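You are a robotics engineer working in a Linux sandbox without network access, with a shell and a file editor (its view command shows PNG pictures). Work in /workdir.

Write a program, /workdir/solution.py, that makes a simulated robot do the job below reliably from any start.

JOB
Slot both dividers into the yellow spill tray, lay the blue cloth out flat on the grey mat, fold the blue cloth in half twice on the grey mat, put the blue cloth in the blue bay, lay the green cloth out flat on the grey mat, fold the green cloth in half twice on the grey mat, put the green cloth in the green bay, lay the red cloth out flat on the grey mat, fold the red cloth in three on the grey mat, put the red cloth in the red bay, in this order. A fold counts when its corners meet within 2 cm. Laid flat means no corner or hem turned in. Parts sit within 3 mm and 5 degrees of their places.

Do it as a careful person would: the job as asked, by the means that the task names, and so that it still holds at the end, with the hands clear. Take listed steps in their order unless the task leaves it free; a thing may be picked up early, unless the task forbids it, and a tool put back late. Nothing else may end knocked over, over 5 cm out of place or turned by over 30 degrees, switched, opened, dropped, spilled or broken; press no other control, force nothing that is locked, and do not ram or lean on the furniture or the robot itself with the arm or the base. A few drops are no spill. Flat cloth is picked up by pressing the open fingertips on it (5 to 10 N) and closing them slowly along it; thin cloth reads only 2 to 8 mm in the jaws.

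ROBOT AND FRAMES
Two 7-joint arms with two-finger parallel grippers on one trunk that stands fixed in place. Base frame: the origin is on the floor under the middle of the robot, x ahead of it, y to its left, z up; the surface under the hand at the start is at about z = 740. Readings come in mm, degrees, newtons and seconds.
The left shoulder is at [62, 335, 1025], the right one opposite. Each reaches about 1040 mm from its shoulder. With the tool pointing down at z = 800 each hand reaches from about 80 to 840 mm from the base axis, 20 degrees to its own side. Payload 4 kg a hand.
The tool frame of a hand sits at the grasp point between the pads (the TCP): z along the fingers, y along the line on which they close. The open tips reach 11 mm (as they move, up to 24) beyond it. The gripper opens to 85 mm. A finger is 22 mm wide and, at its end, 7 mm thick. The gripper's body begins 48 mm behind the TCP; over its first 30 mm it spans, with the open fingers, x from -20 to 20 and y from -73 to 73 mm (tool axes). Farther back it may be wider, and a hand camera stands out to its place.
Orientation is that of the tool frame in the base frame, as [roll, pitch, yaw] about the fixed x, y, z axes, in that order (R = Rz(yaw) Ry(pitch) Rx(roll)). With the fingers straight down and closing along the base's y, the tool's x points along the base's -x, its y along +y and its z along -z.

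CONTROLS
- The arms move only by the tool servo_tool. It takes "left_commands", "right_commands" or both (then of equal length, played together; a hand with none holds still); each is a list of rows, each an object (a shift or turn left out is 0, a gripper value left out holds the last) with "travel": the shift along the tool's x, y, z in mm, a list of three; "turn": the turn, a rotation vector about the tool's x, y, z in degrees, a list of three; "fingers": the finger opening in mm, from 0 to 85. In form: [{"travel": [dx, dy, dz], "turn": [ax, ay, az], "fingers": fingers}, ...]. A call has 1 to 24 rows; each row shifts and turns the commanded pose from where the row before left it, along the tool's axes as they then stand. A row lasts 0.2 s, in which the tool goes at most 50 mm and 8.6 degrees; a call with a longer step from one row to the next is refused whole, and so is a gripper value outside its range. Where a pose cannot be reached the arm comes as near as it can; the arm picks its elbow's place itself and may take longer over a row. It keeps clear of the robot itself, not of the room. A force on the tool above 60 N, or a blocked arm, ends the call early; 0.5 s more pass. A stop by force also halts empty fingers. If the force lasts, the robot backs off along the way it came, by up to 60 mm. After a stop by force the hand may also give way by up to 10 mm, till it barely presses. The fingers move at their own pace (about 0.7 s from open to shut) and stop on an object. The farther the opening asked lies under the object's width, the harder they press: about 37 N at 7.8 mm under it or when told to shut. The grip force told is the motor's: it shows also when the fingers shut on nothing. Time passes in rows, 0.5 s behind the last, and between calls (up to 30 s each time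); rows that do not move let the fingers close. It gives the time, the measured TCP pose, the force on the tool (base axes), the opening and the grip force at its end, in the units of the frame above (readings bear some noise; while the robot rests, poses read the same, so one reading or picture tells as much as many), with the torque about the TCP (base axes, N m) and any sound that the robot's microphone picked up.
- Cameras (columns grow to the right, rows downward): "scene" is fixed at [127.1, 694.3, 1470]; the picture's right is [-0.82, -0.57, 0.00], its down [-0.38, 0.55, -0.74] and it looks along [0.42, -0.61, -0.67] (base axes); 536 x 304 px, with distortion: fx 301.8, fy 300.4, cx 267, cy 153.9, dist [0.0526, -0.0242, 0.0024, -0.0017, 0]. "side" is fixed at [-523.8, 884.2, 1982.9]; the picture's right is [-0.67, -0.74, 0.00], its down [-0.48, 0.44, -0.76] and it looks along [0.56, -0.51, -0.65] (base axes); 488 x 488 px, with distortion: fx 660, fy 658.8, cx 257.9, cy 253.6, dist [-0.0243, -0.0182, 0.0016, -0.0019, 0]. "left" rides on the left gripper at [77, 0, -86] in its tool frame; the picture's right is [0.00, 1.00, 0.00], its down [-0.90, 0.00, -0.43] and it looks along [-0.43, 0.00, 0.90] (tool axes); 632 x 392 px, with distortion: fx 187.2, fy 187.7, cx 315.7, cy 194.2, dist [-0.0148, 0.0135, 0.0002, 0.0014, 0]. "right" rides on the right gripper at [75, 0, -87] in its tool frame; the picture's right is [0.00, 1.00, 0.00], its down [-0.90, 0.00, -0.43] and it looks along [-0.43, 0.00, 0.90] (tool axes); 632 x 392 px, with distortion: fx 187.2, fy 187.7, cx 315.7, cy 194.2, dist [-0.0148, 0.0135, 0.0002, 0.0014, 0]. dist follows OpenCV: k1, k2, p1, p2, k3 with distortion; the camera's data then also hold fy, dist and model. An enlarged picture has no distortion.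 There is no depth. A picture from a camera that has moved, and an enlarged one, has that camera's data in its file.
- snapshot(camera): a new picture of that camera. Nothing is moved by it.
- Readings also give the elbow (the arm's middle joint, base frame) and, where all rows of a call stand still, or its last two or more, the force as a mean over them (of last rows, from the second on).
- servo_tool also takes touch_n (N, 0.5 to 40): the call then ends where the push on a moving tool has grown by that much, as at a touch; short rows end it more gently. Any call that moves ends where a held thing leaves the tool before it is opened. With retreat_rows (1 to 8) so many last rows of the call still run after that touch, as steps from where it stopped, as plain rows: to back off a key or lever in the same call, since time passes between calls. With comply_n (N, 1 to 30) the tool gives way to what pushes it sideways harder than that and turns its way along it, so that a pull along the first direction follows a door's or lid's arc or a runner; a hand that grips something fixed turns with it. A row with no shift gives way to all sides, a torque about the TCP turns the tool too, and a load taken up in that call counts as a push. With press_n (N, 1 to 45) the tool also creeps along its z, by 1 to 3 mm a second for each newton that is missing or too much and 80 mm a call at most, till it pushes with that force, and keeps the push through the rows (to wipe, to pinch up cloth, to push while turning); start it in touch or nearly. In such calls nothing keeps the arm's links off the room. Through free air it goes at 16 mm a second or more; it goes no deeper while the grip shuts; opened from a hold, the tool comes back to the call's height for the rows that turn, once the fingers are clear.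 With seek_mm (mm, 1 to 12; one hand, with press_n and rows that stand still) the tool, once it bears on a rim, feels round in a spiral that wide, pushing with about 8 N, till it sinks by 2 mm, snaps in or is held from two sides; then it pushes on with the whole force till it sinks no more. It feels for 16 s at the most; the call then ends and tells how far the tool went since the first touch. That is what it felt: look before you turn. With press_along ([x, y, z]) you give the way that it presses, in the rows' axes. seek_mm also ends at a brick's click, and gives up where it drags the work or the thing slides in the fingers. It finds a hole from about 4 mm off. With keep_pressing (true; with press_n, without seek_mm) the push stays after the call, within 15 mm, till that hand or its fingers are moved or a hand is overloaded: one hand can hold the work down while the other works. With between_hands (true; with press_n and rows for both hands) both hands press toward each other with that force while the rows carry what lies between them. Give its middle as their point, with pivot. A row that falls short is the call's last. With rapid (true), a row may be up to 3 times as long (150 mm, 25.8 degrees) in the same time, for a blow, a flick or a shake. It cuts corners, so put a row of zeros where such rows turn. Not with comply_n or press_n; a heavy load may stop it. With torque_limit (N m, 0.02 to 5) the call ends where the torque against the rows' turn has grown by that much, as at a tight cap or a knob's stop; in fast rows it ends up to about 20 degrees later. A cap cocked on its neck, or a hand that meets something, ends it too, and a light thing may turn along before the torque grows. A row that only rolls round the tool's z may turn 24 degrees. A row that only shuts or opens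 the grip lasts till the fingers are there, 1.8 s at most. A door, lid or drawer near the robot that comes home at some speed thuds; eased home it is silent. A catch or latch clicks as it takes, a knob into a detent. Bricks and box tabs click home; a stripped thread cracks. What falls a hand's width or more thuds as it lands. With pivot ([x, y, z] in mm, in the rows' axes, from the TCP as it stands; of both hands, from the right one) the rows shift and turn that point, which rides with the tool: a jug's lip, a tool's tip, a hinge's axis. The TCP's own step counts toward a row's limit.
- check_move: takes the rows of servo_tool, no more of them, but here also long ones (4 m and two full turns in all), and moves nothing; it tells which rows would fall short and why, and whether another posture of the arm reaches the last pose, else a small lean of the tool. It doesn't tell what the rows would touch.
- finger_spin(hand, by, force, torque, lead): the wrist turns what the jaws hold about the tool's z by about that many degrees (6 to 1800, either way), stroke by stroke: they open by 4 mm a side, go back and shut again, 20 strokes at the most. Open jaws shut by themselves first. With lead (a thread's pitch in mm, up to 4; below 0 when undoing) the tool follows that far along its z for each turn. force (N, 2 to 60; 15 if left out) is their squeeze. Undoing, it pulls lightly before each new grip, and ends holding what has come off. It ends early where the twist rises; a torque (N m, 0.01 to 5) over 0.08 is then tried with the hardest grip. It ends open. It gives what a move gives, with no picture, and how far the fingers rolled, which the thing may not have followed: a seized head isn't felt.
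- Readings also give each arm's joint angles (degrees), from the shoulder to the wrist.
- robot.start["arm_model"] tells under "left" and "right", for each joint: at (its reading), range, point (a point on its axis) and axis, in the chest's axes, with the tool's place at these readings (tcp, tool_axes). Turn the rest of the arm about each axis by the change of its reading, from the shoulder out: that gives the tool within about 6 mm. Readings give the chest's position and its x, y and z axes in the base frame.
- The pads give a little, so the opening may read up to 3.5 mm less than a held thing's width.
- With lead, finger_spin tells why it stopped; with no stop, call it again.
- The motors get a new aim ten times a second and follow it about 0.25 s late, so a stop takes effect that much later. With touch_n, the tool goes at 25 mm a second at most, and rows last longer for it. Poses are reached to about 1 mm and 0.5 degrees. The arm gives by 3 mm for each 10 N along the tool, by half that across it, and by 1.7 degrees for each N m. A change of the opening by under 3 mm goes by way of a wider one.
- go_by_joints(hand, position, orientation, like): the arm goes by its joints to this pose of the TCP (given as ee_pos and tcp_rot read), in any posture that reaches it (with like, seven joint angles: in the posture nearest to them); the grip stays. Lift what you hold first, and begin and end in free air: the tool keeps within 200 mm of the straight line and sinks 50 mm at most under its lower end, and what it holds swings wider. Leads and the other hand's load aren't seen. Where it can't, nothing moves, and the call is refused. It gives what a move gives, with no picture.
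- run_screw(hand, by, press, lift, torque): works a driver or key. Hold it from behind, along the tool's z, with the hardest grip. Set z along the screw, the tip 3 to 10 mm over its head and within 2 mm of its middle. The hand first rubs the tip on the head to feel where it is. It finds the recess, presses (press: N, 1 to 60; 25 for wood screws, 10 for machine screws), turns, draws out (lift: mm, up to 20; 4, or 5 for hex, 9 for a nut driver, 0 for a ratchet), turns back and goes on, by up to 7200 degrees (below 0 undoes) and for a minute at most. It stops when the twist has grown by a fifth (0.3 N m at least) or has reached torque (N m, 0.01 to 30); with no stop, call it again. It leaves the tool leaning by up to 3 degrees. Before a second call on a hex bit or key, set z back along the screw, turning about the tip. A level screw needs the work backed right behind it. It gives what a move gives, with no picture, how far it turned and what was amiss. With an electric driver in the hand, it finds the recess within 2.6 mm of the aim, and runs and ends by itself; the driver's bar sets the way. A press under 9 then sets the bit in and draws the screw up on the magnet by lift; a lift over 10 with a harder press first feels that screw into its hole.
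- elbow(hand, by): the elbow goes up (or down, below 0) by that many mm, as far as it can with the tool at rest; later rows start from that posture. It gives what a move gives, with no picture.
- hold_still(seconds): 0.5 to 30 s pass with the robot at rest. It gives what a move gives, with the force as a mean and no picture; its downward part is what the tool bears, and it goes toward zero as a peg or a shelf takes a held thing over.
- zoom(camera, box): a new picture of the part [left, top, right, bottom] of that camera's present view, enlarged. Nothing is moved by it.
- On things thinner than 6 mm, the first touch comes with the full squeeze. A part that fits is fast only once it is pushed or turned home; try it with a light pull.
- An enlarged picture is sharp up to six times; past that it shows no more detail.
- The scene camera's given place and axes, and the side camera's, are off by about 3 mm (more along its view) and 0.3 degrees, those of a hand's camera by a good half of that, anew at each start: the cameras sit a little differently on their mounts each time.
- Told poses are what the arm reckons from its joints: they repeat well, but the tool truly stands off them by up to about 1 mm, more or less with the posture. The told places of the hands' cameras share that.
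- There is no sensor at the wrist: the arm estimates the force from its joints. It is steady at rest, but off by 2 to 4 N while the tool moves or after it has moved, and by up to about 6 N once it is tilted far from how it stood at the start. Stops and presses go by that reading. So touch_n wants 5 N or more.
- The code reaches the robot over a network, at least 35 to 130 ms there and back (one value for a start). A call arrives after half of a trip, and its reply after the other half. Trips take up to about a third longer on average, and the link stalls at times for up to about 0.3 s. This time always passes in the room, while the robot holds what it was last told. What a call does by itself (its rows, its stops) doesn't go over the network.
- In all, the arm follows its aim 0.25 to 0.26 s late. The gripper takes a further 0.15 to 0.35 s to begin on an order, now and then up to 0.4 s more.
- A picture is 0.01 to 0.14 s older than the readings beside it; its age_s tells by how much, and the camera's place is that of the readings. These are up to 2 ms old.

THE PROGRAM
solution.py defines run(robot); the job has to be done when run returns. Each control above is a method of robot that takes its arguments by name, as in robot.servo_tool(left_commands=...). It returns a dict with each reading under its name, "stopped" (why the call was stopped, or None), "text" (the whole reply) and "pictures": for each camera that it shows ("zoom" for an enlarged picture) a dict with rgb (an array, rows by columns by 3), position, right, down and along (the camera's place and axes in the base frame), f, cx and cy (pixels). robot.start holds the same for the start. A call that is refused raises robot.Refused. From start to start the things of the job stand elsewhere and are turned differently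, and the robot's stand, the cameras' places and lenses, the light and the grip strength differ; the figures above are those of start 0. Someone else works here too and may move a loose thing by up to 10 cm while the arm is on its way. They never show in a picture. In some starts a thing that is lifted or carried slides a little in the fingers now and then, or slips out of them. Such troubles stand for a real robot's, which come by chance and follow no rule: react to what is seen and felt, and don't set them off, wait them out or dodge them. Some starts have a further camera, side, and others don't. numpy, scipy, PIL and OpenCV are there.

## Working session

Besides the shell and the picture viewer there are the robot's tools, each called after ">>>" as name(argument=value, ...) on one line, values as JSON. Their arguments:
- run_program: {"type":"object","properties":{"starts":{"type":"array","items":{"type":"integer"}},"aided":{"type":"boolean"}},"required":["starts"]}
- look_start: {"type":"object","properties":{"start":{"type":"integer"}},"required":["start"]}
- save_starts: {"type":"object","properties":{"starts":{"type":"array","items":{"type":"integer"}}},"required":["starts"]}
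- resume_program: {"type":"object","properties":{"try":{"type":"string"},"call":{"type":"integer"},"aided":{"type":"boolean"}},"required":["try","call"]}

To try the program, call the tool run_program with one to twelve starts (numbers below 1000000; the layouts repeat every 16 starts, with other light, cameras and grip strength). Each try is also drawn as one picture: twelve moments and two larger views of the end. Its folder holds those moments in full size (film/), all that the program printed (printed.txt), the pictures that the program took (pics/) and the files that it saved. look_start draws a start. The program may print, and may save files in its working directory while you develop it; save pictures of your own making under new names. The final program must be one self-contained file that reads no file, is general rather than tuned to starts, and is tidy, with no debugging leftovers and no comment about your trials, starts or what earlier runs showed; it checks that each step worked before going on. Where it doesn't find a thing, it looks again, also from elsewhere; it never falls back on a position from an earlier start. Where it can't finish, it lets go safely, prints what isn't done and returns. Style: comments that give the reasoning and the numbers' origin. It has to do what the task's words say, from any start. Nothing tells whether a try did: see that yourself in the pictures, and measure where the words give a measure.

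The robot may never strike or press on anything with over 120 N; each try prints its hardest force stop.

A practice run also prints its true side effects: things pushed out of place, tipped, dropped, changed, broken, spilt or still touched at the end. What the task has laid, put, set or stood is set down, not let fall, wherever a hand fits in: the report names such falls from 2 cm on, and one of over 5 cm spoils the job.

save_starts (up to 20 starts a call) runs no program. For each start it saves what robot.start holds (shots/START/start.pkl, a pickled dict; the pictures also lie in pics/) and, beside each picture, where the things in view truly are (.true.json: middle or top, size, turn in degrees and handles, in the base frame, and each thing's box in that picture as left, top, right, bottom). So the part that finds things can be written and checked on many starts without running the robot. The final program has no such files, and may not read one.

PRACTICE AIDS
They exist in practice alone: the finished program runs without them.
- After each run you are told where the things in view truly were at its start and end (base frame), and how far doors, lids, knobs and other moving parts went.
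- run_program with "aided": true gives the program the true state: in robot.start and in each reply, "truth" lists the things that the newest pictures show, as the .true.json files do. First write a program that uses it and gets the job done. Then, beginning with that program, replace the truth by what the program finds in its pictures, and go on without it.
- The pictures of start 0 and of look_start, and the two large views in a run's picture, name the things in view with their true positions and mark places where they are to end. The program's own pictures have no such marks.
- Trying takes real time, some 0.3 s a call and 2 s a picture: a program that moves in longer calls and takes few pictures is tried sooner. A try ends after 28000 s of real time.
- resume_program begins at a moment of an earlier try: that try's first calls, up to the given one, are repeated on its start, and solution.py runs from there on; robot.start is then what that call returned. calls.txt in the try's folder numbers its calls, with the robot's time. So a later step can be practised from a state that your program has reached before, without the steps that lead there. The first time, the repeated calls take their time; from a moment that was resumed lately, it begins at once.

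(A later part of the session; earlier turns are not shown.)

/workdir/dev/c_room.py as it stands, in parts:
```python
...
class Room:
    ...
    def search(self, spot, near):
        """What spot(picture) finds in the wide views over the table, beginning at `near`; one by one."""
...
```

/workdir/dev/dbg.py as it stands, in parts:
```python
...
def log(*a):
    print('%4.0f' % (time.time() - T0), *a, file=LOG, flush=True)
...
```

```bash
cd /workdir; cat dev/e_div.py; cat dev/xdiv.py
```

```text
# ---------------------------------------------------------------- dividers

class Divider:
    """A plate that stands on its edge. Its own frame has its origin in the middle of the lower
    edge, x along it and z up. The right hand holds it from above, the camera toward +x."""

    def __init__(self, rig, room, name, length, slot, turn, hold, dip):
        self.rig, self.room, self.name, self.length = rig, room, name, length
        self.slot, self.turn, self.hold, self.dip = vec(slot), turn, hold, dip
        self.in_hand = None

    def locate(self, near):
        rig, room = self.rig, self.room
        for place in room.search(lambda pic: spot_divider(pic, self.length, room.over_tray), near):
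            room.present('right', rig.view_pose('right', vec(place[:2], TABLE + HIGH), 300, 0))
            pic = rig.close_up('right', block(place, vec(self.length + 60, 60, HIGH), TABLE))
            place, share = fit_divider(pic, self.length, place, TABLE + 2)
            if share > 0.3:
                return place
        raise Trouble('the %s is not to be seen' % self.name)

    def still_there(self, place):
        """From right above: whether the upper edge shows as a dark line where it is expected."""
        pic = self.rig.wide_view('right')
        e = along(place[2])
        grid = place[:2] + np.arange(-0.45, 0.45, 0.01)[:, None, None] * self.length * e + np.arange(-24, 25)[:, None] * normal(e)
        dark, seen = sample(pic, np.dstack([grid, np.full(grid.shape[:2], TABLE + 2 + HIGH)]), darkness(pic))
        line = dark[:, 20:29].max(1) - dark.min(1)
        return np.mean(line[seen.all(1)] > 0.35) > 0.8

    def take(self, place, check=True):
        """Grip it with the fingertips 13 mm above the table, lift it over the other divider, and bring it above the tray."""
        rig, room = self.rig, self.room
        # Far off, the hand has to lean; the plate then tips with the closing fingers.
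        for lean, side in itertools.product(range(0, 40, 4), sorted((place[2], place[2] + 180), key=lambda s: abs(wrap(s - 60)))):
            rot = hand_down(side, lean, wrap(side + 90, 180))
            pos = vec(place[:2] - self.hold * along(side), TABLE + 13) - TIP * rot[:, 2]
            if rig.reaches('right', pos + 65 * UP, rot):
                break
        else:
            raise Trouble('the %s is out of reach' % self.name)
        above = pos - 60 * rot[:, 2] + 5 * UP if lean < 10 else pos + vec(20 * -rot[:2, 2], 62)
        room.travel({'right': (above, rot)}, {'right': 22})
        if check and not self.still_there(place):
            return False
        if not rig.move({'right': (pos, rot)}, step=10, touch_n=10):
            rig.set_fingers(['right'], 0)
            if self.holding():
                height = FLOOR + HIGH + 20 + 13 + TIP
                waypoint = vec(room.in_tray(vec(130, -30)), height)
                rig.follow({'right': [(vec(pos[:2], height), rot), (waypoint, hand_down(side)), self.show_pose()]}, 25)
                return self.holding()
        rig.set_fingers(['right'], 22)
        rig.move({'right': (above, rot)})
        return False

    def holding(self):
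        return 2 < self.rig.gap('right') < 7

    def show_pose(self):
        """Lengthwise above the tray's right half, 12 mm over the height of a slotted divider."""
        return vec(self.room.in_tray(vec(-self.hold, -60)), FLOOR + HIGH + 12 + 13 + TIP), hand_down(self.room.tray[2])

    def gauge(self):
        """See from the side how it sits in the fingers, where it can slide and tip in its own plane.
        The tray in the same picture makes up for that camera's error. Tells whether the tray is where it was."""
        rig, room = self.rig, self.room
        rig.move({'right': self.show_pose()}, step=25)
        pos, rot = rig.pos('right'), rig.rot('right')
        for elevation in (35, 45, 28):
            rig.move({'left': rig.side_view('left', vec(room.tray[:2], RIM + 20), -90, elevation, 400)}, fingers={'left': 85})
            pic = rig.close_up('left', block(room.tray, vec(TRAY + 20, 110), TABLE))
            seen, share = fit_tray(pic, room.tray)
            error = vec(seen[:2] - room.tray[:2], seen[3])
            settled = share > 0.4 and norm(error) < 16 and abs(seen[2] - room.tray[2]) < 1
            found = fit_held_divider(dict(pic, position=pic['position'] - error * settled), self.length, pos, rot)
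            if found:
                origin, axes = found
                self.in_hand = axes.T @ (pos - origin), axes.T @ rot
                rig.move({'left': room.park('left')})
                return settled
        raise Trouble('the %s is not to be seen in the hand' % self.name)

    def tool_pose(self, forward, aside, z, dip):
        """The hand's pose with the plate shifted from its slots, its lower edge at z and its front end dipped."""
        axes = turn_about(UP, self.room.tray[2] + self.turn)
        origin = vec(self.room.in_tray(self.slot), z) + axes @ vec(forward, aside, 0)
        axes = axes @ turn_about([0, 1, 0], dip)
        return origin + axes @ self.in_hand[0], axes @ self.in_hand[1]

    def insert(self, aside):
        """The plate has 1 mm of play at each end, and the slots' chamfers only guide it sideways. So the
        front end goes in first, a little short, and is pushed to the back of its slot; then the rear end is clear."""
        rig = self.rig
        level = RIM + 2.5 - self.length / 2 * np.radians(self.dip)
        rig.move({'right': self.tool_pose(-2.5, aside, FLOOR + HIGH + 10, self.dip)}, step=25)
        way = [self.tool_pose(forward, aside, z, dip) for forward, z, dip in (
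            (-2.5, level, self.dip), (3, level, self.dip), (3, level - 9, self.dip), (2.5, level - 16, 0), (2.5, FLOOR - 1, 0))]
        rig.move({'right': way}, step=4, touch_n=12)
        if rig.pos('right')[2] < way[-1][0][2] + 7:
            rig.set_fingers(['right'], 22)
            rig.move({'right': (rig.pos('right') + 60 * UP, None)})
            return True
        rig.move({'right': (vec(rig.pos('right')[:2], self.show_pose()[0][2]), None)}, step=12)
        return False

    def press_home(self):
        """Push on the upper edge with the shut fingers. The height at which they stop tells whether it is down."""
        rig = self.rig
        side = self.room.tray[2] + self.turn
        point = self.room.in_tray(self.slot) + 2.5 * along(side) - min(self.hold, 25) * along(side)
        rig.move({'right': (vec(point, FLOOR + HIGH + TIP + 25), hand_down(side))}, fingers=0)
        touched = rig.move({'right': (vec(point, FLOOR + HIGH + TIP - 8), None)}, step=3, touch_n=12)
        above = rig.pos('right')[2] - TIP - FLOOR - HIGH
        rig.move({'right': (rig.pos('right') + 60 * UP, None)})
        return bool(touched) and above < 2.5

    def seen_in_tray(self):
        """Its (x, y, heading) if it stands about in its slots, and whether it is truly in them."""
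        pic, tray = self.room.find_tray()
        slot = vec(self.room.in_tray(self.slot, tray), tray[2] + self.turn)
        place, share = fit_outline(pic, 1 - yellowness(pic), lambda p: block(p, vec(self.length, THICK, HIGH), FLOOR), slot, (14, 4, 2))
        if share < 0.4:
            return None, False
        aside = (place - slot)[:2] @ normal(along(slot[2]))
        return place + self.room.tray - tray, abs(aside) + self.length / 2 * abs(np.radians(place[2] - slot[2])) < 3

    def slot_in(self):
        room, place = self.room, None
        for aside in (0, 0, 0, 0, 1.5, -1.5, 0, 3, -3):
            if self.holding():
                room.find_tray()
            elif not (self.take(self.locate(room.in_tray(vec(290, 90)))) if place is None else self.take(place, False)):
                place = None
                continue
            if not self.gauge():
                room.find_tray()
                self.gauge()
            if self.insert(aside):
                down = self.press_home()
                place, between = self.seen_in_tray()
                if down and between:
                    return
        raise Trouble('the %s does not go into its slots' % self.name)
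def true(name):
    d = TRUTH.get(name)
    return None if d is None else vec(d['centre'], d['yaw'], d['tilt'])
def rel(D):
    t, d = true('spill tray'), true(D.name)
    return 'rel %s yaw %.0f tilt %.0f tray %s' % (vec(d[:2] - t[:2] - D.slot, d[2] - 764), wrap(d[3] - t[3] - 90 - D.turn, 180), d[4], t[[0, 1, 3]])
hook(Room, 'find_tray', after=lambda s, r: log('DIV tray err', s.tray - true('spill tray')[[0, 1, 3]] - [0, 0, 90]))
hook(Room, 'find_mat', after=lambda s, r: log('DIV mat err', s.mat - TRUTH['grey mat']['top'][:2], s.labels))
hook(Divider, 'locate', before=lambda s, *a: op('locate ' + s.name), after=lambda s, r, *a: log('DIV locate err', vec(r[:2] - true(s.name)[:2], wrap(r[2] - true(s.name)[3], 180)), true(s.name)))
hook(Divider, 'still_there', after=lambda s, r, *a: log('DIV there', r, true(s.name)))
hook(Divider, 'take', before=lambda s, *a: op('take'), after=lambda s, r, *a: log('DIV take', r, true(s.name)))
def _g(s, r):
    o = s.rig.pos('right') - s.rig.rot('right') @ s.in_hand[1].T @ s.in_hand[0]
    log('DIV gauge', r, 'hand', s.in_hand[0], 'pitch %.1f' % np.degrees(np.arcsin(s.in_hand[1][2, 0])), 'err', o + 20 * UP - true(s.name)[:3], 'tilt', true(s.name)[4])
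hook(Divider, 'gauge', before=lambda s: op('gauge'), after=_g)
hook(Divider, 'insert', before=lambda s, a: op('insert'), after=lambda s, r, a: log('DIV insert', a, r, rel(s)))
hook(Divider, 'press_home', after=lambda s, r: log('DIV home', r, round(s.rig.pos('right')[2] - 60 - TIP - 784, 1), rel(s)))
hook(Divider, 'seen_in_tray', after=lambda s, r: log('DIV seen', r))
def dividers(rig, room):
    return [Divider(rig, room, 'long divider', 338, (0, -16), 0, 23, 2), Divider(rig, room, 'short divider', 163, (0, 68.5), -90, 0, 0)]
```

```bash
cd /workdir; grep -n -B14 -A6 'force passed' runs/048_*start20/log.txt | grep -v '  K \|corner in tool' | cut -c1-330 | head -50; echo; grep -n -B10 -A3 'leant' runs/048_*start23/log.txt | grep -v '  K \|corner in tool' | cut -c1-330 | head -40
```

```text
319- 743 #120 t=262.1  L p=[583.3 -57.  772. ] F=[-1.   1.  -0.5] gap=26.5 q=[ 34  57  -9  68  15  48 -48] R p=[363.  -57.3 769.7] F=[-0.3  0.2  2.1] gap=25.9 q=[ 37  39  -9 112  13  31 -55] 
321- 748 #121 t=264.0  L p=[583.3 -76.9 771.1] F=[-0.7  1.7 -0.7] gap=26.5 q=[ 36  59  -9  64  14  51 -48] R p=[364.1 -75.9 770.6] F=[-2.1 -1.5  0.2] gap=25.9 q=[ 35  38  -8 114  14  30 -54] 
324- 752 #122 t=265.3  L p=[583.3 -76.9 771.2] F=[-0.7  1.6 -0.6] gap=1.6 q=[ 36  59  -9  64  14  51 -48] R p=[364.2 -75.4 771.1] F=[-1.1  1.   2.8] gap=1.6 q=[ 35  38  -8 114  14  30 -54] 
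326- 752 REGRIP [1.6, 1.6]
327: 767 #123 t=268.9  L p=[583.4 -83.5 771.7] F=[0.9 1.5 0.5] gap=1.6 q=[ 44  67  -2  45  18  72 -50] R p=[362.6 -83.7 771.2] F=[-0.6  2.5  2.6] gap=1.6 q=[ 14  38 -21 124   5  13 -36] !! the right upper arm leant on something, up to 21 N
330- 767 ENDGAP [1.6, 1.6]
```

```bash
cd /workdir; cat dev/c_see.py | sed -n 1,200p
```

```text
# ---------------------------------------------------------------- seeing rigid things

def box(size):
    """The corners of a box about the middle of its base."""
    return np.array(list(itertools.product((-0.5, 0.5), (-0.5, 0.5), (0, 1)))) * size


def block(place, size, foot):
    """The corners of an upright box at (x, y, heading)."""
    return vec(place[:2], foot) + box(size) @ turn_about(UP, place[2]).T


def darkness(pic):
    return -np.log(pic['rgb'].max(-1).astype(np.float32) + 15)


def fit_outline(pic, image, solid, guess, reaches=(10, 4, 2), contrast=0.2):
    """Fit the silhouette of a convex solid to the places where the image falls off most steeply,
    sought within the reaches (mm). solid(parameters) gives its corners. Returns the parameters and
    the share of the outline that the picture bears out."""
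    image = cv2.GaussianBlur(image.astype(np.float32), (0, 0), 0.6)
    scale = pic['f'] / ((solid(guess).mean(0) - pic['position']) @ pic['along'])
    for reach in np.maximum(scale * vec(reaches), 2):
        uv = project(pic, solid(guess))
        hull = cv2.convexHull(uv.astype(np.float32), returnPoints=False)[:, 0]
        spots = [(i, j, t) for i, j in zip(hull, np.roll(hull, -1))
                 for t in np.linspace(0.1, 0.9, int(np.clip(norm(uv[i] - uv[j]) / 5, 6, 50)))]
        first, second, share = (np.array(column) for column in zip(*spots))

        def outline(parameters):
            corners = solid(parameters)
            return project(pic, corners[first] + share[:, None] * (corners[second] - corners[first]))

        out = np.array([-normal(unit(run)) for run in uv[second] - uv[first]])
        steps = np.arange(-reach - 1.5, reach + 1.6, 0.125)
        grid = (outline(guess)[:, None] + steps[:, None] * out[:, None]).astype(np.float32)
        profiles = cv2.remap(image, grid[..., 0], grid[..., 1], cv2.INTER_CUBIC, borderMode=cv2.BORDER_REPLICATE)
        falls = profiles[:, :-24] - profiles[:, 24:]
        found = outline(guess) + steps[12 + falls.argmax(1)][:, None] * out
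        sharp = (falls.max(1) > contrast) & ((found > 1) & (found < vec(image.shape[::-1]) - 2)).all(1)
        if sharp.sum() < 12:
            return guess, 0.
        # The slight pull toward the guess settles what the picture leaves open.
        fit = optimize.least_squares(lambda p, guess=guess: vec(((outline(p) - found) * out).sum(1)[sharp], 0.05 * (p - guess)),
                                     guess, loss='cauchy', f_scale=reach / 4)
        guess = fit.x
    return guess, np.sum(np.abs(fit.fun[:sharp.sum()]) < max(1.2 * scale, 1)) / len(sharp)


def table_plan(pic, z, cell):
    """As much as the picture shows of what lies within the arms' reach."""
    coarse = Plan(pic, (100, -700), (1100, 750), z, 20.)
    return Plan(pic, coarse.xy[coarse.seen].min(0) - 40, coarse.xy[coarse.seen].max(0) + 40, z, cell)


def largest_patch(plan, mask, least, most=np.inf):
    """The points of the mask's largest patch that covers between so many square mm, or None."""
    labels = ndimage.label(mask & plan.seen)[0]
    sizes = np.bincount(labels.ravel(), minlength=2)[1:] * plan.cell ** 2
    sizes[sizes > most] = 0
    return plan.xy[labels == sizes.argmax() + 1] if sizes.max() > least else None


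def yellowness(pic):
    return np.clip(colour_strength(pic['rgb'], 'yellow'), 0, 1)


def spot_tray(pic):
    """The (x, y, heading) of as much of the tray as is in view, or None."""
    plan = table_plan(pic, RIM, 2.)
    # The closing bridges the dividers.
    points = largest_patch(plan, ndimage.binary_closing(plan.map(yellowness(pic)) > 0.5, iterations=6), 15000)
    if points is None:
        return None
    corners = cv2.boxPoints(cv2.minAreaRect(points.astype(np.float32)))
    return vec(corners.mean(0), wrap(heading(corners[1] - corners[0]), 90))


def fit_tray(pic, guess):
    """The tray's (x, y, heading) and how much higher than the table the picture makes it stand, and the share borne out."""
    def corners(p):
        # The rim overhangs the walls by 4 mm.
        return np.vstack([block(p, vec(TRAY, 0), RIM + p[3]), block(p, vec(TRAY - 8, 0), TABLE + p[3])])

    return fit_outline(pic, yellowness(pic), corners, vec(guess, 0), (14, 7, 4, 2))


def spot_mat(pic):
    """The middle of the mat's top, or None: a rectangle whose four sides are all darker than the table beside them."""
    plan = table_plan(pic, MAT_TOP, 3.)
    grey = plan.map(darkness(pic))
    plain = ndimage.binary_erosion(plan.seen & (plan.map(np.abs(tints(pic['rgb'])).max(-1)) < 0.3), iterations=2)
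    sides = []
    for axis, side in itertools.product((0, 1), (-1, 1)):
        step = np.clip(np.roll(grey, side, 1 - axis) - np.roll(grey, -side, 1 - axis), -0.1, 0.1) * plain
        step = ndimage.uniform_filter1d(step, int(MAT[1 - axis] / plan.cell), axis)
        sides.append(ndimage.maximum_filter1d(np.roll(step, -side * round(MAT[axis] / 2 / plan.cell), 1 - axis), 3, 1 - axis))
    guess = vec(plan.xy[np.unravel_index(np.sum(sides, 0).argmax(), grey.shape)], 0, 0)
    place, share = fit_outline(pic, darkness(pic), lambda p: block(p, vec(MAT, 0), MAT_TOP + p[3]), guess, contrast=0.07)
    return vec(place[:2], MAT_TOP + place[3]) if share > 0.45 and abs(place[3]) < 15 else None


def spot_cloth(pic, colour, keep_out):
    """About where the cloth lies, or None."""
    plan = table_plan(pic, TABLE + 10, 3.)
    mask = ndimage.binary_closing(plan.map(colour_strength(pic['rgb'], colour)) > 0.42) & ~keep_out(plan.xy)
    points = largest_patch(plan, mask, 3000, 1.3 * np.prod(CLOTHS[colour]))
    return None if points is None else (points.min(0) + points.max(0)) / 2


def fit_divider(pic, length, guess, foot):
    # Its faces are lit unlike each other; clipped, they look alike.
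    dark = darkness(pic)
    return fit_outline(pic, np.minimum(dark, np.median(dark) + 0.8), lambda p: block(p, vec(length, THICK, HIGH), foot), guess, contrast=0.12)


def spot_divider(pic, length, keep_out):
    """The (x, y, heading) of a divider that stands on its edge, or None: a thin dark line of its length."""
    plan = table_plan(pic, TABLE + HIGH, 2.)
    dark = darkness(pic)
    thin = cv2.morphologyEx(np.where(plan.seen, plan.map(dark), dark.max()), cv2.MORPH_TOPHAT, np.ones((21, 21)))
    thin = np.clip((thin - 0.25) / 0.3, 0, 1) * plan.seen * (plan.map(np.abs(tints(pic['rgb'])).max(-1)) < 0.45)
    thin = ndimage.maximum_filter(thin, 2).astype(np.float32)
    cells = int(length / plan.cell) - 6
    line = np.zeros((5, cells + 42), np.float32)
    # What goes on beyond either end counts against it, and so does what cannot be seen there.
    line[2] = vec([-0.6 / 15] * 15, [0] * 6, [1 / cells] * cells, [0] * 6, [-0.6 / 15] * 15)
    found = []
    for angle in np.arange(-90, 90, 1.5):
        turned = ndimage.rotate(line, -angle, order=1)
        scores = cv2.filter2D(thin, -1, turned) + cv2.filter2D((~plan.seen).astype(np.float32), -1, np.minimum(turned, 0))
        at = np.unravel_index(np.where(keep_out(plan.xy), 0, scores).argmax(), scores.shape)
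        found.append((scores[at], *plan.xy[at], angle))
    score, *guess = max(found)
    if score < 0.6:
        return None
    # In the stand it is 5 mm above the table; the height between serves for both.
    place, share = fit_divider(pic, length, vec(guess), TABLE + 2)
    return place if share > 0.3 else None


def fit_held_divider(pic, length, pos, rot):
    """The origin and axes of a divider that lies in the plane between the fingers, or None."""
    upright = rot @ np.diag([1., -1., -1.])

    def placed(p, points):
        return pos + (vec(p[0], 0, p[1]) + points @ turn_about([0, 1, 0], p[2]).T) @ upright.T

    def rim(margin):
        u, v = np.linspace(-0.45, 0.45, 16) * length, np.linspace(0.2, 0.8, 6) * HIGH
        return np.array([(a, 0, b) for a in u for b in (-margin, HIGH + margin)] + [(a * (length / 2 + margin), 0, b) for a in (-1, 1) for b in v])

    guesses = np.array(list(itertools.product(range(-28, 53, 4), range(-56, -19, 4), np.arange(-21, 22, 1.5), [0])))
    dark = darkness(pic)
    inside, outside = (sample(pic, np.array([placed(p, points) for p in guesses]), dark)[0] for points in (rim(-4), rim(4)))
    guess = guesses[np.clip(inside - outside, -0.4, 0.4).sum(1).argmax()]
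    fit, share = fit_outline(pic, dark, lambda p: placed(p, box(vec(length + p[3], THICK, HIGH))), guess, (6, 4, 2), 0.15)
    return (placed(fit, np.zeros(3)), upright @ turn_about([0, 1, 0], fit[2])) if share > 0.5 and abs(fit[3]) < 7 else None
```

```bash
cd /workdir; grep -n '!!' runs/048_*start20/log.txt | grep -v 'held thing' | cut -c1-400 | head -20; grep -n -A16 'OP lay206' runs/048_*start20/log.txt | grep -v '  K \|corner in tool' | cut -c1-300 | head -30; cat runs/048_*start20/printed.txt | tail -5; grep -h -A30 'OP stow' runs/048_*start13/log.txt | grep 'K \|BAY\|STATE\|SEEN\|#' | cut -c1-200 | tail -22
```

```text
25:  60 #10 t=35.6 {'touch_n': 6} L p=[ 529.   225.8 1028.6] F=[ 1.1 -3.9  0.7] gap=2.4 q=[ 22  26  16  76  -8  81 -96] R p=[ 530.1  -10.7 1028.1] F=[-0.3  2.1 -1.4] gap=2.4 q=[ 18  38 -25  60   8  82  51] !! stopped in row 12 (left hand): the force on the tool changed by as much as was asked; the commanded pose now lies on the row's line, as far along as the tool got
95: 211 #37 t=96.0 {'press_n': 7.0} L p=[458.5 -18.  769.1] F=[-1.  -1.4  1.9] gap=2.8 q=[ 55  52  19  82  -9  54 -36] R p=[356.4 -22.8 766.5] F=[ 4.4 -6.2 11.7] gap=0.0 q=[ 36  39 -17 117  41  22  92] !! the right forearm leant on something, up to 31 N
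98: 219 #38 t=98.2 {'press_n': 7.0} L p=[458.9 -18.3 768. ] F=[-1.  -5.2  7.9] gap=2.8 q=[ 55  52  19  82 -10  54 -36] R p=[356.5 -18.1 766.6] F=[-0.6 -0.8  2.3] gap=0.0 q=[ 36  39 -17 117  41  22  92] !! the left forearm leant on something, up to 36 N
100: 228 #39 t=100.7 {'press_n': 7.0} L p=[454.  -29.2 765.8] F=[1.8 2.8 7. ] gap=35.2 q=[ 53  50  16  85 -12  48 -33] R p=[357.3 -26.2 764.2] F=[-2.2  7.2  5.2] gap=36.4 q=[ 37  39 -15 120  43  18  91] !! the left forearm leant on something, up to 31 N
270: 613 #103 t=231.5 {'touch_n': 6} L p=[504.  285.3 976.1] F=[ 1.3 -5.3  0.3] gap=2.4 q=[ 1 23 -7 92  3 66 -8] R p=[504.1  15.1 974.7] F=[1.2 4.9 0.5] gap=2.4 q=[ 19  43 -40  65  27  80 126] !! stopped in row 5 (left hand): the force on the tool changed by as much as was asked; the commanded pose now lies on the row's line, as far along as the tool got
290: 647 #110 t=247.6  L p=[446.7 186.  876. ] F=[ 0.1 -1.2 -0.2] gap=38.0 q=[  0  27 -21 109   3  43   4] R p=[353.2 133.6 843.6] F=[ 2.   0.8 -3. ] gap=38.4 q=[ 53  42  -2  84  -6  52 -63] !! stopped in row 11 (right hand): the force on the tool passed its limit at 76 N (the readings are from after the stop) (hand on the other arm); the commanded pose is now the measured one
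315: 710 #119 t=270.2 {'touch_n': 6} L p=[ 189.6  253.3 1034. ] F=[ 0.9 -1.3  0.3] gap=2.4 q=[-24 -18   7 132 -25  84 -53] R p=[ 190.4    3.2 1030.7] F=[-2.7  3.1 -0.2] gap=3.2 q=[ 47  10 -25 100   4  71  17] !! stopped in row 6 (left hand): the force on the tool changed by as much as was asked; the commanded pose now lies on the row's line, as far along as the tool got
383: 884 #144 t=325.0 {'touch_n': 6} L p=[ 249.1  349.1 1034.3] F=[ 3.9 -1.3  1. ] gap=2.4 q=[-14 -15  -6 121  -1  74   9] R p=[ 473.3  341.8 1035. ] F=[-3.4  2.1 -0.7] gap=3.6 q=[ 59  58   4  18  -4  80 -58] !! stopped in row 5 (left hand): the force on the tool changed by as much as was asked; the commanded pose now lies on the row's line, as far along as the tool got
412: 956 !! TROUBLE time
288: 642 OP lay206
289- 643 PLAN [('left', 2), ('right', 2)] [13, 13]
290- 647 #110 t=247.6  L p=[446.7 186.  876. ] F=[ 0.1 -1.2 -0.2] gap=38.0 q=[  0  27 -21 109   3  43   4] R p=[353.2 133.6 843.6] F=[ 2.   0.8 -3. ] gap=38.4 q=[ 53  42  -2  84  -6  52 -63] !! stopped in row 11 (right hand): the force on the tool passed its limit at 76 N (the readings are from afte
292- 648 #111 t=248.6  L p=[446.9 185.  947.2] F=[0.2 6.3 1.4] gap=37.6 q=[  1  21 -20 102   2  56   2] R p=[352.4 134.8 916.6] F=[ 1.3 -4.2 -2.1] gap=38.4 q=[ 55  38  -1  77  -4  65 -64] 
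294- 648 PINCH miss [17, 18] [0, 1]
295- 652 #112 t=251.9  L p=[ 347.9  144.  1051.7] F=[ 2.3 -1.6 -1.3] gap=38.0 q=[ 14   6 -22  99   3  75 -36] R p=[ 424.2 -265.2  967.5] F=[-0.5  2.4  0.2] gap=38.4 q=[ 16  13   7 107  -1  60  -8] 
297- 653 #113 zoom left lay206
298- 654 STATE 0.63 765.0 edges [197. 237. 208.  67.] diag 144 263 [[494, 160, 751], [296, 291, 747], [366, 95, 742], [344, 32, 742]]
299- 654 SEEN 41328 [179. 274. 272. 219.] [53. 57. 10. 26.] [[223, 105], [317, -48], [503, 154], [283, 315]] EXT [257. 258.]
300- 654 OP lay208T
301- 654 PLAN [('left', 32), ('right', 0)] [35, 15]
302- 658 #114 t=256.3  L p=[287.  264.1 835.9] F=[ 0.8 -1.2  1.1] gap=34.0 q=[-20  27  -1 135 -38  44 -22] R p=[298.8  43.  836.3] F=[-0.1  1.1 -0.5] gap=34.4 q=[ 46  35 -16 104  13  44  16] 
304- 660 #115 t=257.3  L p=[288.1 263.9 768.4] F=[ 2.2 -0.2  2.4] gap=34.0 q=[-25  41  -8 136 -46  30 -11] R p=[297.5  44.4 766.9] F=[-2.1  1.   5.2] gap=34.8 q=[ 49  42 -13 107  16  33  13] 
1061    K [[550, 61, 749], [547, 147, 756], [293, 136, 756], [299, 59, 753]]
1068 #173 t=389.2 {'press_n': 7.0} R p=[537.6  99.2 764.1] F=[-2.9 -2.7  7.4] gap=46.3 q=[  50   64   25   55  -26   68 -117] 
1068    K [[550, 61, 750], [547, 147, 756], [293, 136, 756], [299, 59, 753]]
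1080 #174 t=392.2 {'press_n': 7.0} R p=[518.   99.2 768. ] F=[ 3.1 -0.1  7.1] gap=6.5 q=[  53   61   25   62  -26   64 -116] 
1080    K [[530, 86, 759], [534, 134, 771], [293, 136, 756], [299, 59, 753]]
1099 #175 t=397.6  R p=[ 325.7 -127.4 1058.6] F=[-1.4 -0.1  0.3] gap=4.4 q=[  64    6   32   98   -5   80 -120] 
1099    K [[339, -141, 1048], [339, -92, 1062], [318, -59, 815], [299, -142, 809]]
1120 #176 t=403.0  R p=[ 473.3 -424.1  884.7] F=[-1.5  0.  -0.2] gap=4.4 q=[ 22  36  53 102 -30  61 -48] 
1120    K [[487, -438, 874], [486, -387, 887], [318, -374, 764], [309, -450, 756]]
1127 #177 t=404.8  R p=[ 557.8 -425.   774.4] F=[-2.5 -0.2  2.1] gap=4.7 q=[ 15  54  45  90 -40  57 -48] 
1127    K [[573, -442, 762], [573, -390, 779], [343, -350, 745], [339, -442, 763]]
1132 #178 t=406.0  R p=[ 557.6 -425.   774.3] F=[-2.4  0.3  0.6] gap=29.6 q=[ 15  54  45  90 -40  57 -48] 
1132    K [[580, -452, 754], [580, -385, 774], [343, -351, 747], [337, -447, 758]]
1136 #179 t=408.0  R p=[ 557.6 -424.8  863.3] F=[-1.3 -0.8 -0.7] gap=29.6 q=[ 17  46  48  86 -34  67 -52] 
1136    K [[581, -453, 751], [581, -383, 775], [343, -351, 747], [337, -447, 758]]
1139 #180 t=410.9  L p=[420.2 350.4 959.5] F=[0.  2.2 0.7] gap=24.7 q=[ -1  13   3 109  -1  58   5] R p=[ 417.9 -424.5 1021.5] F=[-1.2 -0.2 -0.7] gap=29.6 q=[ 14  11  35 101  -7  70  23] 
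1139    K [[581, -453, 751], [581, -383, 775], [343, -351, 747], [337, -447, 758]]
1141 #181 t=413.3 {'hand': 'right'} R p=[ 418.6 -423.6 1021.3] F=[-0.7 -0.2 -1.1] gap=29.6 q=[-14  10   1 100   0  70  15] 
1142 #182 zoom right stow
1143 STATE 0.33 775.0 edges [244.  74. 242.  97.] diag 259 253 [[581, -453, 751], [581, -383, 775], [343, -351, 747], [337, -447, 758]]
1143 SEEN 23082 [262.  93. 235. 102.] [12. 16.  2.  1.] [[319, -456], [581, -476], [582, -383], [348, -358]] EXT [115. 263.]
1143 BAY [[126, -29], [126, 41], [-112, 73], [-118, -23]] [ 455. -340.  757.  -90.    0.]
```

```bash
cd /workdir; python3 - <<'EOF'
import re,glob
for d in sorted(glob.glob('runs/04[0-8]_*')):
    try: t=open(d+'/log.txt').read()
    except: continue
    for blk in t.split(' OP ')[1:]:
        L=[l for l in blk.split('\n') if re.search(r'#\d+ t=',l)]
        for i,l in enumerate(L):
            m=re.search(r'!! .*(leant on something, up to \d+|passed its limit at \d+ N[^;]*|blocked|out of reach[^;]{0,70})',l)
            if m: print(d[5:],blk.split('\n')[0],i,'/',len(L),re.findall(r'the (\w+ \w+ ?\w*) leant',l),m.group(1)[:90],re.findall(r'R p=(\[.*?\]).*q=(\[.*?\])',l))
EOF
```

```text
041_start0 foldA 7 / 10 ['right upper arm'] blocked [('[ 398.5 -255.7  937.8]', '[ -45   29  -80  119 -140  -56  104]')]
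041_start5 foldC 10 / 13 [] out of reach, approached as far as the arm can: row 5 (row 5: joint 6 at its end ( [('[358.  169.1 836.5]', '[ 67  79  15  12   0 118 119]')]
041_start6 foldA 7 / 10 ['right upper arm'] blocked [('[ 397.4 -253.5  937.4]', '[ -44   29  -81  119 -139  -56  101]')]
041_start7 foldA 7 / 10 ['right upper arm'] blocked [('[ 397.5 -255.1  937.9]', '[ -45   29  -81  119 -139  -56  103]')]
041_start9 foldA 4 / 9 [] out of reach, approached as far as the arm can: row 23 (row 23: the arm would meet [('[350.5   1.9 775.5]', '[  94   46   38  124   13    6 -171]')]
041_start9 foldA 6 / 9 [] blocked [('[350.2   2.2 778.1]', '[  94   45   38  124   13    6 -171]')]
042_start13 lay116 0 / 4 [] out of reach, approached as far as the arm can: row 11 (row 11: the arm would meet [('[122.  -26.6 877.4]', '[  81   20  -19  125   35   48 -128]')]
042_start13 lay232 0 / 4 [] out of reach, approached as far as the arm can: row 10 (row 10: the arm would meet [('[ 338.9 -118.9  904.3]', '[ 38  19 -15 116  25  51   0]')]
043_start0 foldC 13 / 15 [] out of reach, approached as far as the arm can: row 2 (row 2: the arm would meet t [('[300.5 157.4 875.5]', '[ 75  66 -18  48  46 106  96]')]
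043_start0 foldC 14 / 15 [] out of reach, approached as far as the arm can: row 1 (row 1: the arm would meet t [('[300.6 157.5 875. ]', '[ 75  66 -17  47  46 106  96]')]
043_start1 foldC 11 / 18 [] out of reach, approached as far as the arm can: row 3 (row 3: joint 6 at its end ( [('[362.7 157.6 808.5]', '[ 70  83  23  11   0 118 120]')]
043_start10 foldC 12 / 20 [] out of reach, approached as far as the arm can: row 3 (row 3: joint 6 at its end ( [('[351.2 156.9 809.8]', '[ 70  82  19  14   2 118 118]')]
043_start11 foldC 12 / 16 [] out of reach, approached as far as the arm can: row 4 (row 4: joint 6 at its end ( [('[361.2 110.4 825.5]', '[ 69  78  16  24   7 118 122]')]
043_start3 foldC 12 / 19 [] out of reach, approached as far as the arm can: row 5 (row 5: joint 6 at its end ( [('[353.3 156.4 838.6]', '[ 68  78  16  16   1 118 120]')]
043_start5 foldC 12 / 19 [] out of reach, approached as far as the arm can: row 3 (row 3: joint 6 at its end ( [('[356.9 156.2 797.7]', '[ 69  84  21  11   0 118 118]')]
043_start6 lay187T 0 / 4 [] out of reach, approached as far as the arm can: row 11 (row 11: the arm would meet [('[331.6 156.6 866.7]', '[  87   52   34   68   -7   72 -101]')]
043_start8 foldC 11 / 18 [] out of reach, approached as far as the arm can: row 5 (row 5: joint 6 at its end ( [('[359.1 153.9 840.2]', '[ 67  78  17  16   0 118 120]')]
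044_start5 foldC 7 / 26 [] passed its limit at 65 N (the readings are from after the stop) [('[406.5 -93.9 789.8]', '[-20  50 -41 126 -54   9  44]')]
044_start5 foldC 15 / 26 [] out of reach, approached as far as the arm can: row 7 (row 7: the arm would meet t [('[414.1  97.1 839.7]', '[ 67  69  27  38  -4 102 -50]')]
044_start5 foldC 17 / 26 [] out of reach, approached as far as the arm can: row 2 (row 2: the arm would meet t [('[413.4 105.1 851.6]', '[ 49  75 -50  32  58 115 -72]')]
044_start5 foldC 20 / 26 ['right upper arm'] blocked [('[ 420.2 -308.2  946.7]', '[-45  41 -84 109  46  75 -53]')]
045_start0 foldC 7 / 17 [] out of reach, approached as far as the arm can: row 2 (row 2: joint 6 at its end ( [('[348.5 184.3 782.7]', '[ 77  91   2   6  35 118 121]')]
045_start1 lay232 10 / 16 [] out of reach, approached as far as the arm can: row 9 (row 9: the arm would meet t [('[ 391.5 -100.1  821.3]', '[ 90  38  51 138  35  -8  10]')]
045_start10 lay226W 11 / 13 [] out of reach, approached as far as the arm can: row 4 (row 4: joint 6 at its end ( [('[ 538.1 -148.2  825.7]', '[-23  53 -28  99 -40  43  37]')]
045_start13 lay232 12 / 14 [] out of reach, approached as far as the arm can: row 2 (row 2: the arm would meet t [('[ 501.8 -146.5  786.5]', '[-17  56 -19  98 -41  50  42]')]
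045_start13 lay232 13 / 14 [] out of reach, approached as far as the arm can: row 1 (row 1: the arm would meet t [('[ 527.2 -172.7  796.7]', '[-17  56 -15  92 -40  57  40]')]
045_start13 lay327 0 / 3 [] out of reach, approached as far as the arm can: row 1 (row 1: the arm would meet t [('[ 552.3 -203.2  806.8]', '[-17  57 -12  85 -39  64  39]')]
045_start13 lay327 1 / 3 [] out of reach, approached as far as the arm can: row 2 (row 2: the arm would meet t [('[ 552.1 -202.9  876.7]', '[-17  50 -12  84 -38  70  33]')]
045_start13 lay232 12 / 14 [] out of reach, approached as far as the arm can: row 4 (row 4: joint 6 at its end ( [('[ 545.6 -147.6  826.7]', '[-24  58 -33  88 -24  53  22]')]
045_start15 lay232 12 / 15 [] out of reach, approached as far as the arm can: row 5 (row 5: the arm would meet t [('[ 543.1 -148.3  846. ]', '[-16  52 -18  89 -38  60  32]')]
045_start15 lay225W 11 / 15 ['right upper arm'] blocked [('[ 530.9 -123.7  780.5]', '[-31  67 -48  98  -7  32  13]')]
045_start15 lay225W 12 / 15 ['right upper arm'] blocked [('[ 524.6 -124.7  781.3]', '[-31  67 -48  99  -7  32  12]')]
045_start15 lay225W 13 / 15 ['right upper arm'] leant on something, up to 9 [('[ 419.7 -370.1  960.2]', '[ -7  13   0 109   0  58   7]')]
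045_start2 lay227W 11 / 15 [] out of reach, approached as far as the arm can: row 4 (row 4: joint 6 at its end ( [('[ 616.  -157.1  821.4]', '[  12   80  -10   12    0  117 -105]')]
045_start4 lay232 12 / 15 [] out of reach, approached as far as the arm can: row 1 (row 1: the arm would meet t [('[235.1  -4.7 771.1]', '[  82   55  -24  136   97   69 -105]')]
045_start4 lay232 13 / 15 [] out of reach, approached as far as the arm can: row 4 (row 4: joint 4 at its end ( [('[283.9 -72.6 820.9]', '[  31   73  -86  145   93  109 -106]')]
045_start4 lay230W 9 / 15 ['right upper arm'] blocked [('[481.8 -18.8 775.4]', '[-16  61 -47 116   7  -3 -15]')]
045_start4 lay230W 10 / 15 ['right upper arm'] leant on something, up to 25 [('[481.5 -17.6 776.4]', '[-16  61 -47 116   7  -2 -15]')]
045_start4 lay230W 11 / 15 ['right upper arm'] blocked [('[468.8 -16.2 783.7]', '[-16  60 -48 117   7  -1 -15]')]
045_start4 lay230W 12 / 15 ['right upper arm'] blocked [('[463.2 -12.  799.7]', '[-16  58 -50 117   6   0 -16]')]
045_start4 foldC 7 / 17 [] out of reach, approached as far as the arm can: row 4 (row 4: joint 4, 6 at its en [('[299.2 235.7 821.7]', '[ 78  86 -23   2  47 118 111]')]
045_start5 lay232 10 / 16 [] out of reach, approached as far as the arm can: row 9 (row 9: the arm would meet t [('[ 391.5 -100.1  820.3]', '[ 90  38  50 137  36  -7   8]')]
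045_start8 lay221W 11 / 13 [] out of reach, approached as far as the arm can: row 5 (row 5: joint 6 at its end ( [('[ 586.4 -147.8  845.9]', '[-22  55 -29  88 -33  49  27]')]
046_start0 foldC 14 / 22 [] out of reach, approached as far as the arm can: row 2 (row 2: the arm would meet t [('[339.8 162.3 826.6]', '[ 72  73 -17  39  47 106 104]')]
046_start0 foldC 15 / 22 [] out of reach, approached as far as the arm can: row 1 (row 1: the arm would meet t [('[340.8 156.5 826.4]', '[ 70  69 -18  47  46 100 100]')]
046_start0 foldC 16 / 22 [] out of reach, approached as far as the arm can: row 1 (row 1: the arm would meet t [('[340.7 156.4 826.2]', '[ 70  69 -18  47  46 100 100]')]
046_start0 foldC 18 / 22 [] out of reach, approached as far as the arm can: row 1 (row 1: the arm would meet t [('[343.7 152.2 829.5]', '[ 70  68 -18  48  46 100 100]')]
046_start10 foldC 14 / 22 [] out of reach, approached as far as the arm can: row 2 (row 2: the arm would meet t [('[335.4 158.  826.3]', '[ 70  73 -23  41  51 106 101]')]
046_start10 foldC 15 / 22 [] out of reach, approached as far as the arm can: row 1 (row 1: the arm would meet t [('[335.9 155.3 825.6]', '[ 69  70 -24  46  50 103  98]')]
046_start10 foldC 16 / 22 [] out of reach, approached as far as the arm can: row 1 (row 1: the arm would meet t [('[335.8 155.3 825.5]', '[ 69  70 -24  46  50 103  98]')]
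046_start10 foldC 18 / 22 [] out of reach, approached as far as the arm can: row 2 (row 2: the arm would meet t [('[341.5 146.7 835.8]', '[ 68  69 -24  48  50 102  98]')]
046_start3 foldC 14 / 22 [] out of reach, approached as far as the arm can: row 2 (row 2: the arm would meet t [('[340.9 155.8 828.6]', '[ 70  74 -25  39  53 108 101]')]
046_start3 foldC 15 / 22 [] out of reach, approached as far as the arm can: row 1 (row 1: the arm would meet t [('[342.1 148.9 827.4]', '[ 67  70 -27  48  52 102  96]')]
046_start3 foldC 16 / 22 [] out of reach, approached as far as the arm can: row 1 (row 1: the arm would meet t [('[342.1 148.9 827.2]', '[ 67  70 -27  48  52 102  96]')]
046_start3 foldC 18 / 22 [] out of reach, approached as far as the arm can: row 1 (row 1: the arm would meet t [('[345.7 144.1 832.8]', '[ 67  69 -27  50  52 102  96]')]
046_start4 foldC 14 / 21 [] out of reach, approached as far as the arm can: row 2 (row 2: the arm would meet t [('[335.5 205.  811.9]', '[ 77  81 -18  26  55 109 107]')]
046_start4 foldC 15 / 21 [] out of reach, approached as far as the arm can: row 1 (row 1: the arm would meet t [('[335.5 205.  812.1]', '[ 77  81 -18  26  55 109 107]')]
046_start4 foldC 16 / 21 [] out of reach, approached as far as the arm can: row 1 (row 1: the arm would meet t [('[335.4 205.  812. ]', '[ 77  81 -18  26  55 109 107]')]
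046_start4 foldC 18 / 21 [] out of reach, approached as far as the arm can: row 2 (row 2: the arm would meet t [('[342.4 198.9 822.7]', '[ 76  78 -18  29  55 108 106]')]
046_start4 foldC 19 / 21 [] out of reach, approached as far as the arm can: row 1 (row 1: the arm would meet t [('[342.3 198.7 822.4]', '[ 76  78 -18  30  55 108 106]')]
046_start4 foldC 20 / 21 [] out of reach, approached as far as the arm can: row 2 (row 2: joint 4, 6 at its en [('[342.  216.  811.6]', '[ 80  91 -14   2  57 117 111]')]
046_start4 single 0 / 7 [] out of reach, approached as far as the arm can: row 1 (row 1: the arm would meet t [('[330.3 204.8 817. ]', '[ 79  83 -16  21  56 112 101]')]
046_start4 single 1 / 7 [] out of reach, approached as far as the arm can: row 1 (row 1: joint 4, 6 at its en [('[330.  215.1 811.4]', '[ 82  91 -13   3  57 118 106]')]
046_start4 single 3 / 7 [] out of reach, approached as far as the arm can: row 1 (row 1: the arm would meet t [('[324.2 209.6 814.5]', '[ 81  86 -14  15  54 114  99]')]
046_start4 single 4 / 7 [] out of reach, approached as far as the arm can: row 1 (row 1: joint 6 at its end ( [('[324.3 213.7 811.7]', '[ 82  89 -12   8  55 117 102]')]
046_start4 single 5 / 7 [] out of reach, approached as far as the arm can: row 1 (row 1: the arm would meet t [('[320.8 209.8 813.3]', '[ 81  86 -13  14  54 115  98]')]
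046_start4 single 6 / 7 [] out of reach, approached as far as the arm can: row 1 (row 1: the arm is stretched [('[320.8 209.7 813.1]', '[ 81  86 -13  14  54 115  98]')]
046_start9 foldC 14 / 21 [] out of reach, approached as far as the arm can: row 2 (row 2: the arm would meet t [('[336.  205.8 826.2]', '[ 77  86 -19   7  55 118 119]')]
046_start9 foldC 15 / 21 [] out of reach, approached as far as the arm can: row 1 (row 1: the arm would meet t [('[335.9 205.8 826.2]', '[ 77  86 -19   7  55 118 119]')]
046_start9 foldC 16 / 21 [] out of reach, approached as far as the arm can: row 1 (row 1: the arm would meet t [('[335.9 205.8 826.1]', '[ 77  86 -19   7  55 118 119]')]
046_start9 foldC 18 / 21 [] out of reach, approached as far as the arm can: row 3 (row 3: the arm would meet t [('[341.9 196.9 861.7]', '[ 75  80 -20  16  54 117 116]')]
046_start9 foldC 19 / 21 [] out of reach, approached as far as the arm can: row 1 (row 1: the arm would meet t [('[341.7 195.9 862.7]', '[ 75  79 -20  17  53 117 116]')]
046_start9 foldC 20 / 21 [] out of reach, approached as far as the arm can: row 1 (row 1: joint 6 at its end ( [('[341.  199.5 859.7]', '[ 77  81  -8  13  44 117 117]')]
046_start9 single 0 / 5 [] out of reach, approached as far as the arm can: row 1 (row 1: the arm would meet t [('[336.7 195.  862. ]', '[ 77  78  -8  19  43 115 114]')]
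046_start9 single 1 / 5 [] out of reach, approached as far as the arm can: row 1 (row 1: joint 6 at its end ( [('[336.5 199.2 859.3]', '[ 78  82  -2  12  39 118 116]')]
046_start9 single 3 / 5 [] out of reach, approached as far as the arm can: row 1 (row 1: the arm would meet t [('[321.8 181.8 865.1]', '[ 78  74  -4  29  37 111 108]')]
046_start9 single 4 / 5 [] out of reach, approached as far as the arm can: row 2 (row 2: joint 6 at its end ( [('[321.8 196.9 854.2]', '[ 81  82  16  13  23 118 108]')]
046_start9 lay232 0 / 5 [] out of reach, approached as far as the arm can: row 1 (row 1: the arm would meet t [('[314.9 187.9 857.7]', '[ 83  77  15  23  22 113 106]')]
046_start9 lay232 1 / 5 [] out of reach, approached as far as the arm can: row 2 (row 2: joint 6 at its end ( [('[315.9 191.1 852.7]', '[ 85  82  41  16   0 117 104]')]
046_start9 lay232 2 / 5 [] out of reach, approached as far as the arm can: row 1 (row 1: the arm would meet t [('[315.8 189.8 868.4]', '[ 85  81  41  16   1 118 105]')]
048_start13 lay232 10 / 17 [] out of reach, approached as far as the arm can: row 8 (row 8: the arm would meet t [('[348.4 -99.4 825.8]', '[ 101   38   55  134  -20   11 -123]')]
048_start15 lay232 5 / 16 [] out of reach, approached as far as the arm can: row 12 (row 12: joint 4 at its end [('[ 533.5  245.2 1025. ]', '[ 51  65  25   2 -24 100 -50]')]
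048_start17 foldC 4 / 20 ['left forearm'] leant on something, up to 11 [('[374.6 -69.  766.7]', '[  7  48 -46 115  54  37  94]')]
048_start17 foldC 5 / 20 ['left forearm'] leant on something, up to 9 [('[371.2 157.6 776.7]', '[ 61  81 -33  23  47 110 105]')]
048_start20 foldC 4 / 10 ['right forearm'] leant on something, up to 31 [('[356.4 -22.8 766.5]', '[ 36  39 -17 117  41  22  92]')]
048_start20 foldC 5 / 10 ['left forearm'] leant on something, up to 36 [('[356.5 -18.1 766.6]', '[ 36  39 -17 117  41  22  92]')]
048_start20 foldC 6 / 10 ['left forearm'] leant on something, up to 31 [('[357.3 -26.2 764.2]', '[ 37  39 -15 120  43  18  91]')]
048_start20 lay206 0 / 3 [] passed its limit at 76 N (the readings are from after the stop) (hand on the other arm) [('[353.2 133.6 843.6]', '[ 53  42  -2  84  -6  52 -63]')]
048_start23 lay223W 9 / 14 ['right upper arm'] leant on something, up to 21 [('[362.6 -83.7 771.2]', '[ 14  38 -21 124   5  13 -36]')]
048_start23 foldC 0 / 17 [] out of reach, approached as far as the arm can: row 11 (row 11: joint 4 at its end [('[582.3 160.9 838. ]', '[ 44  80  -1   2   3 100 -44]')]
```

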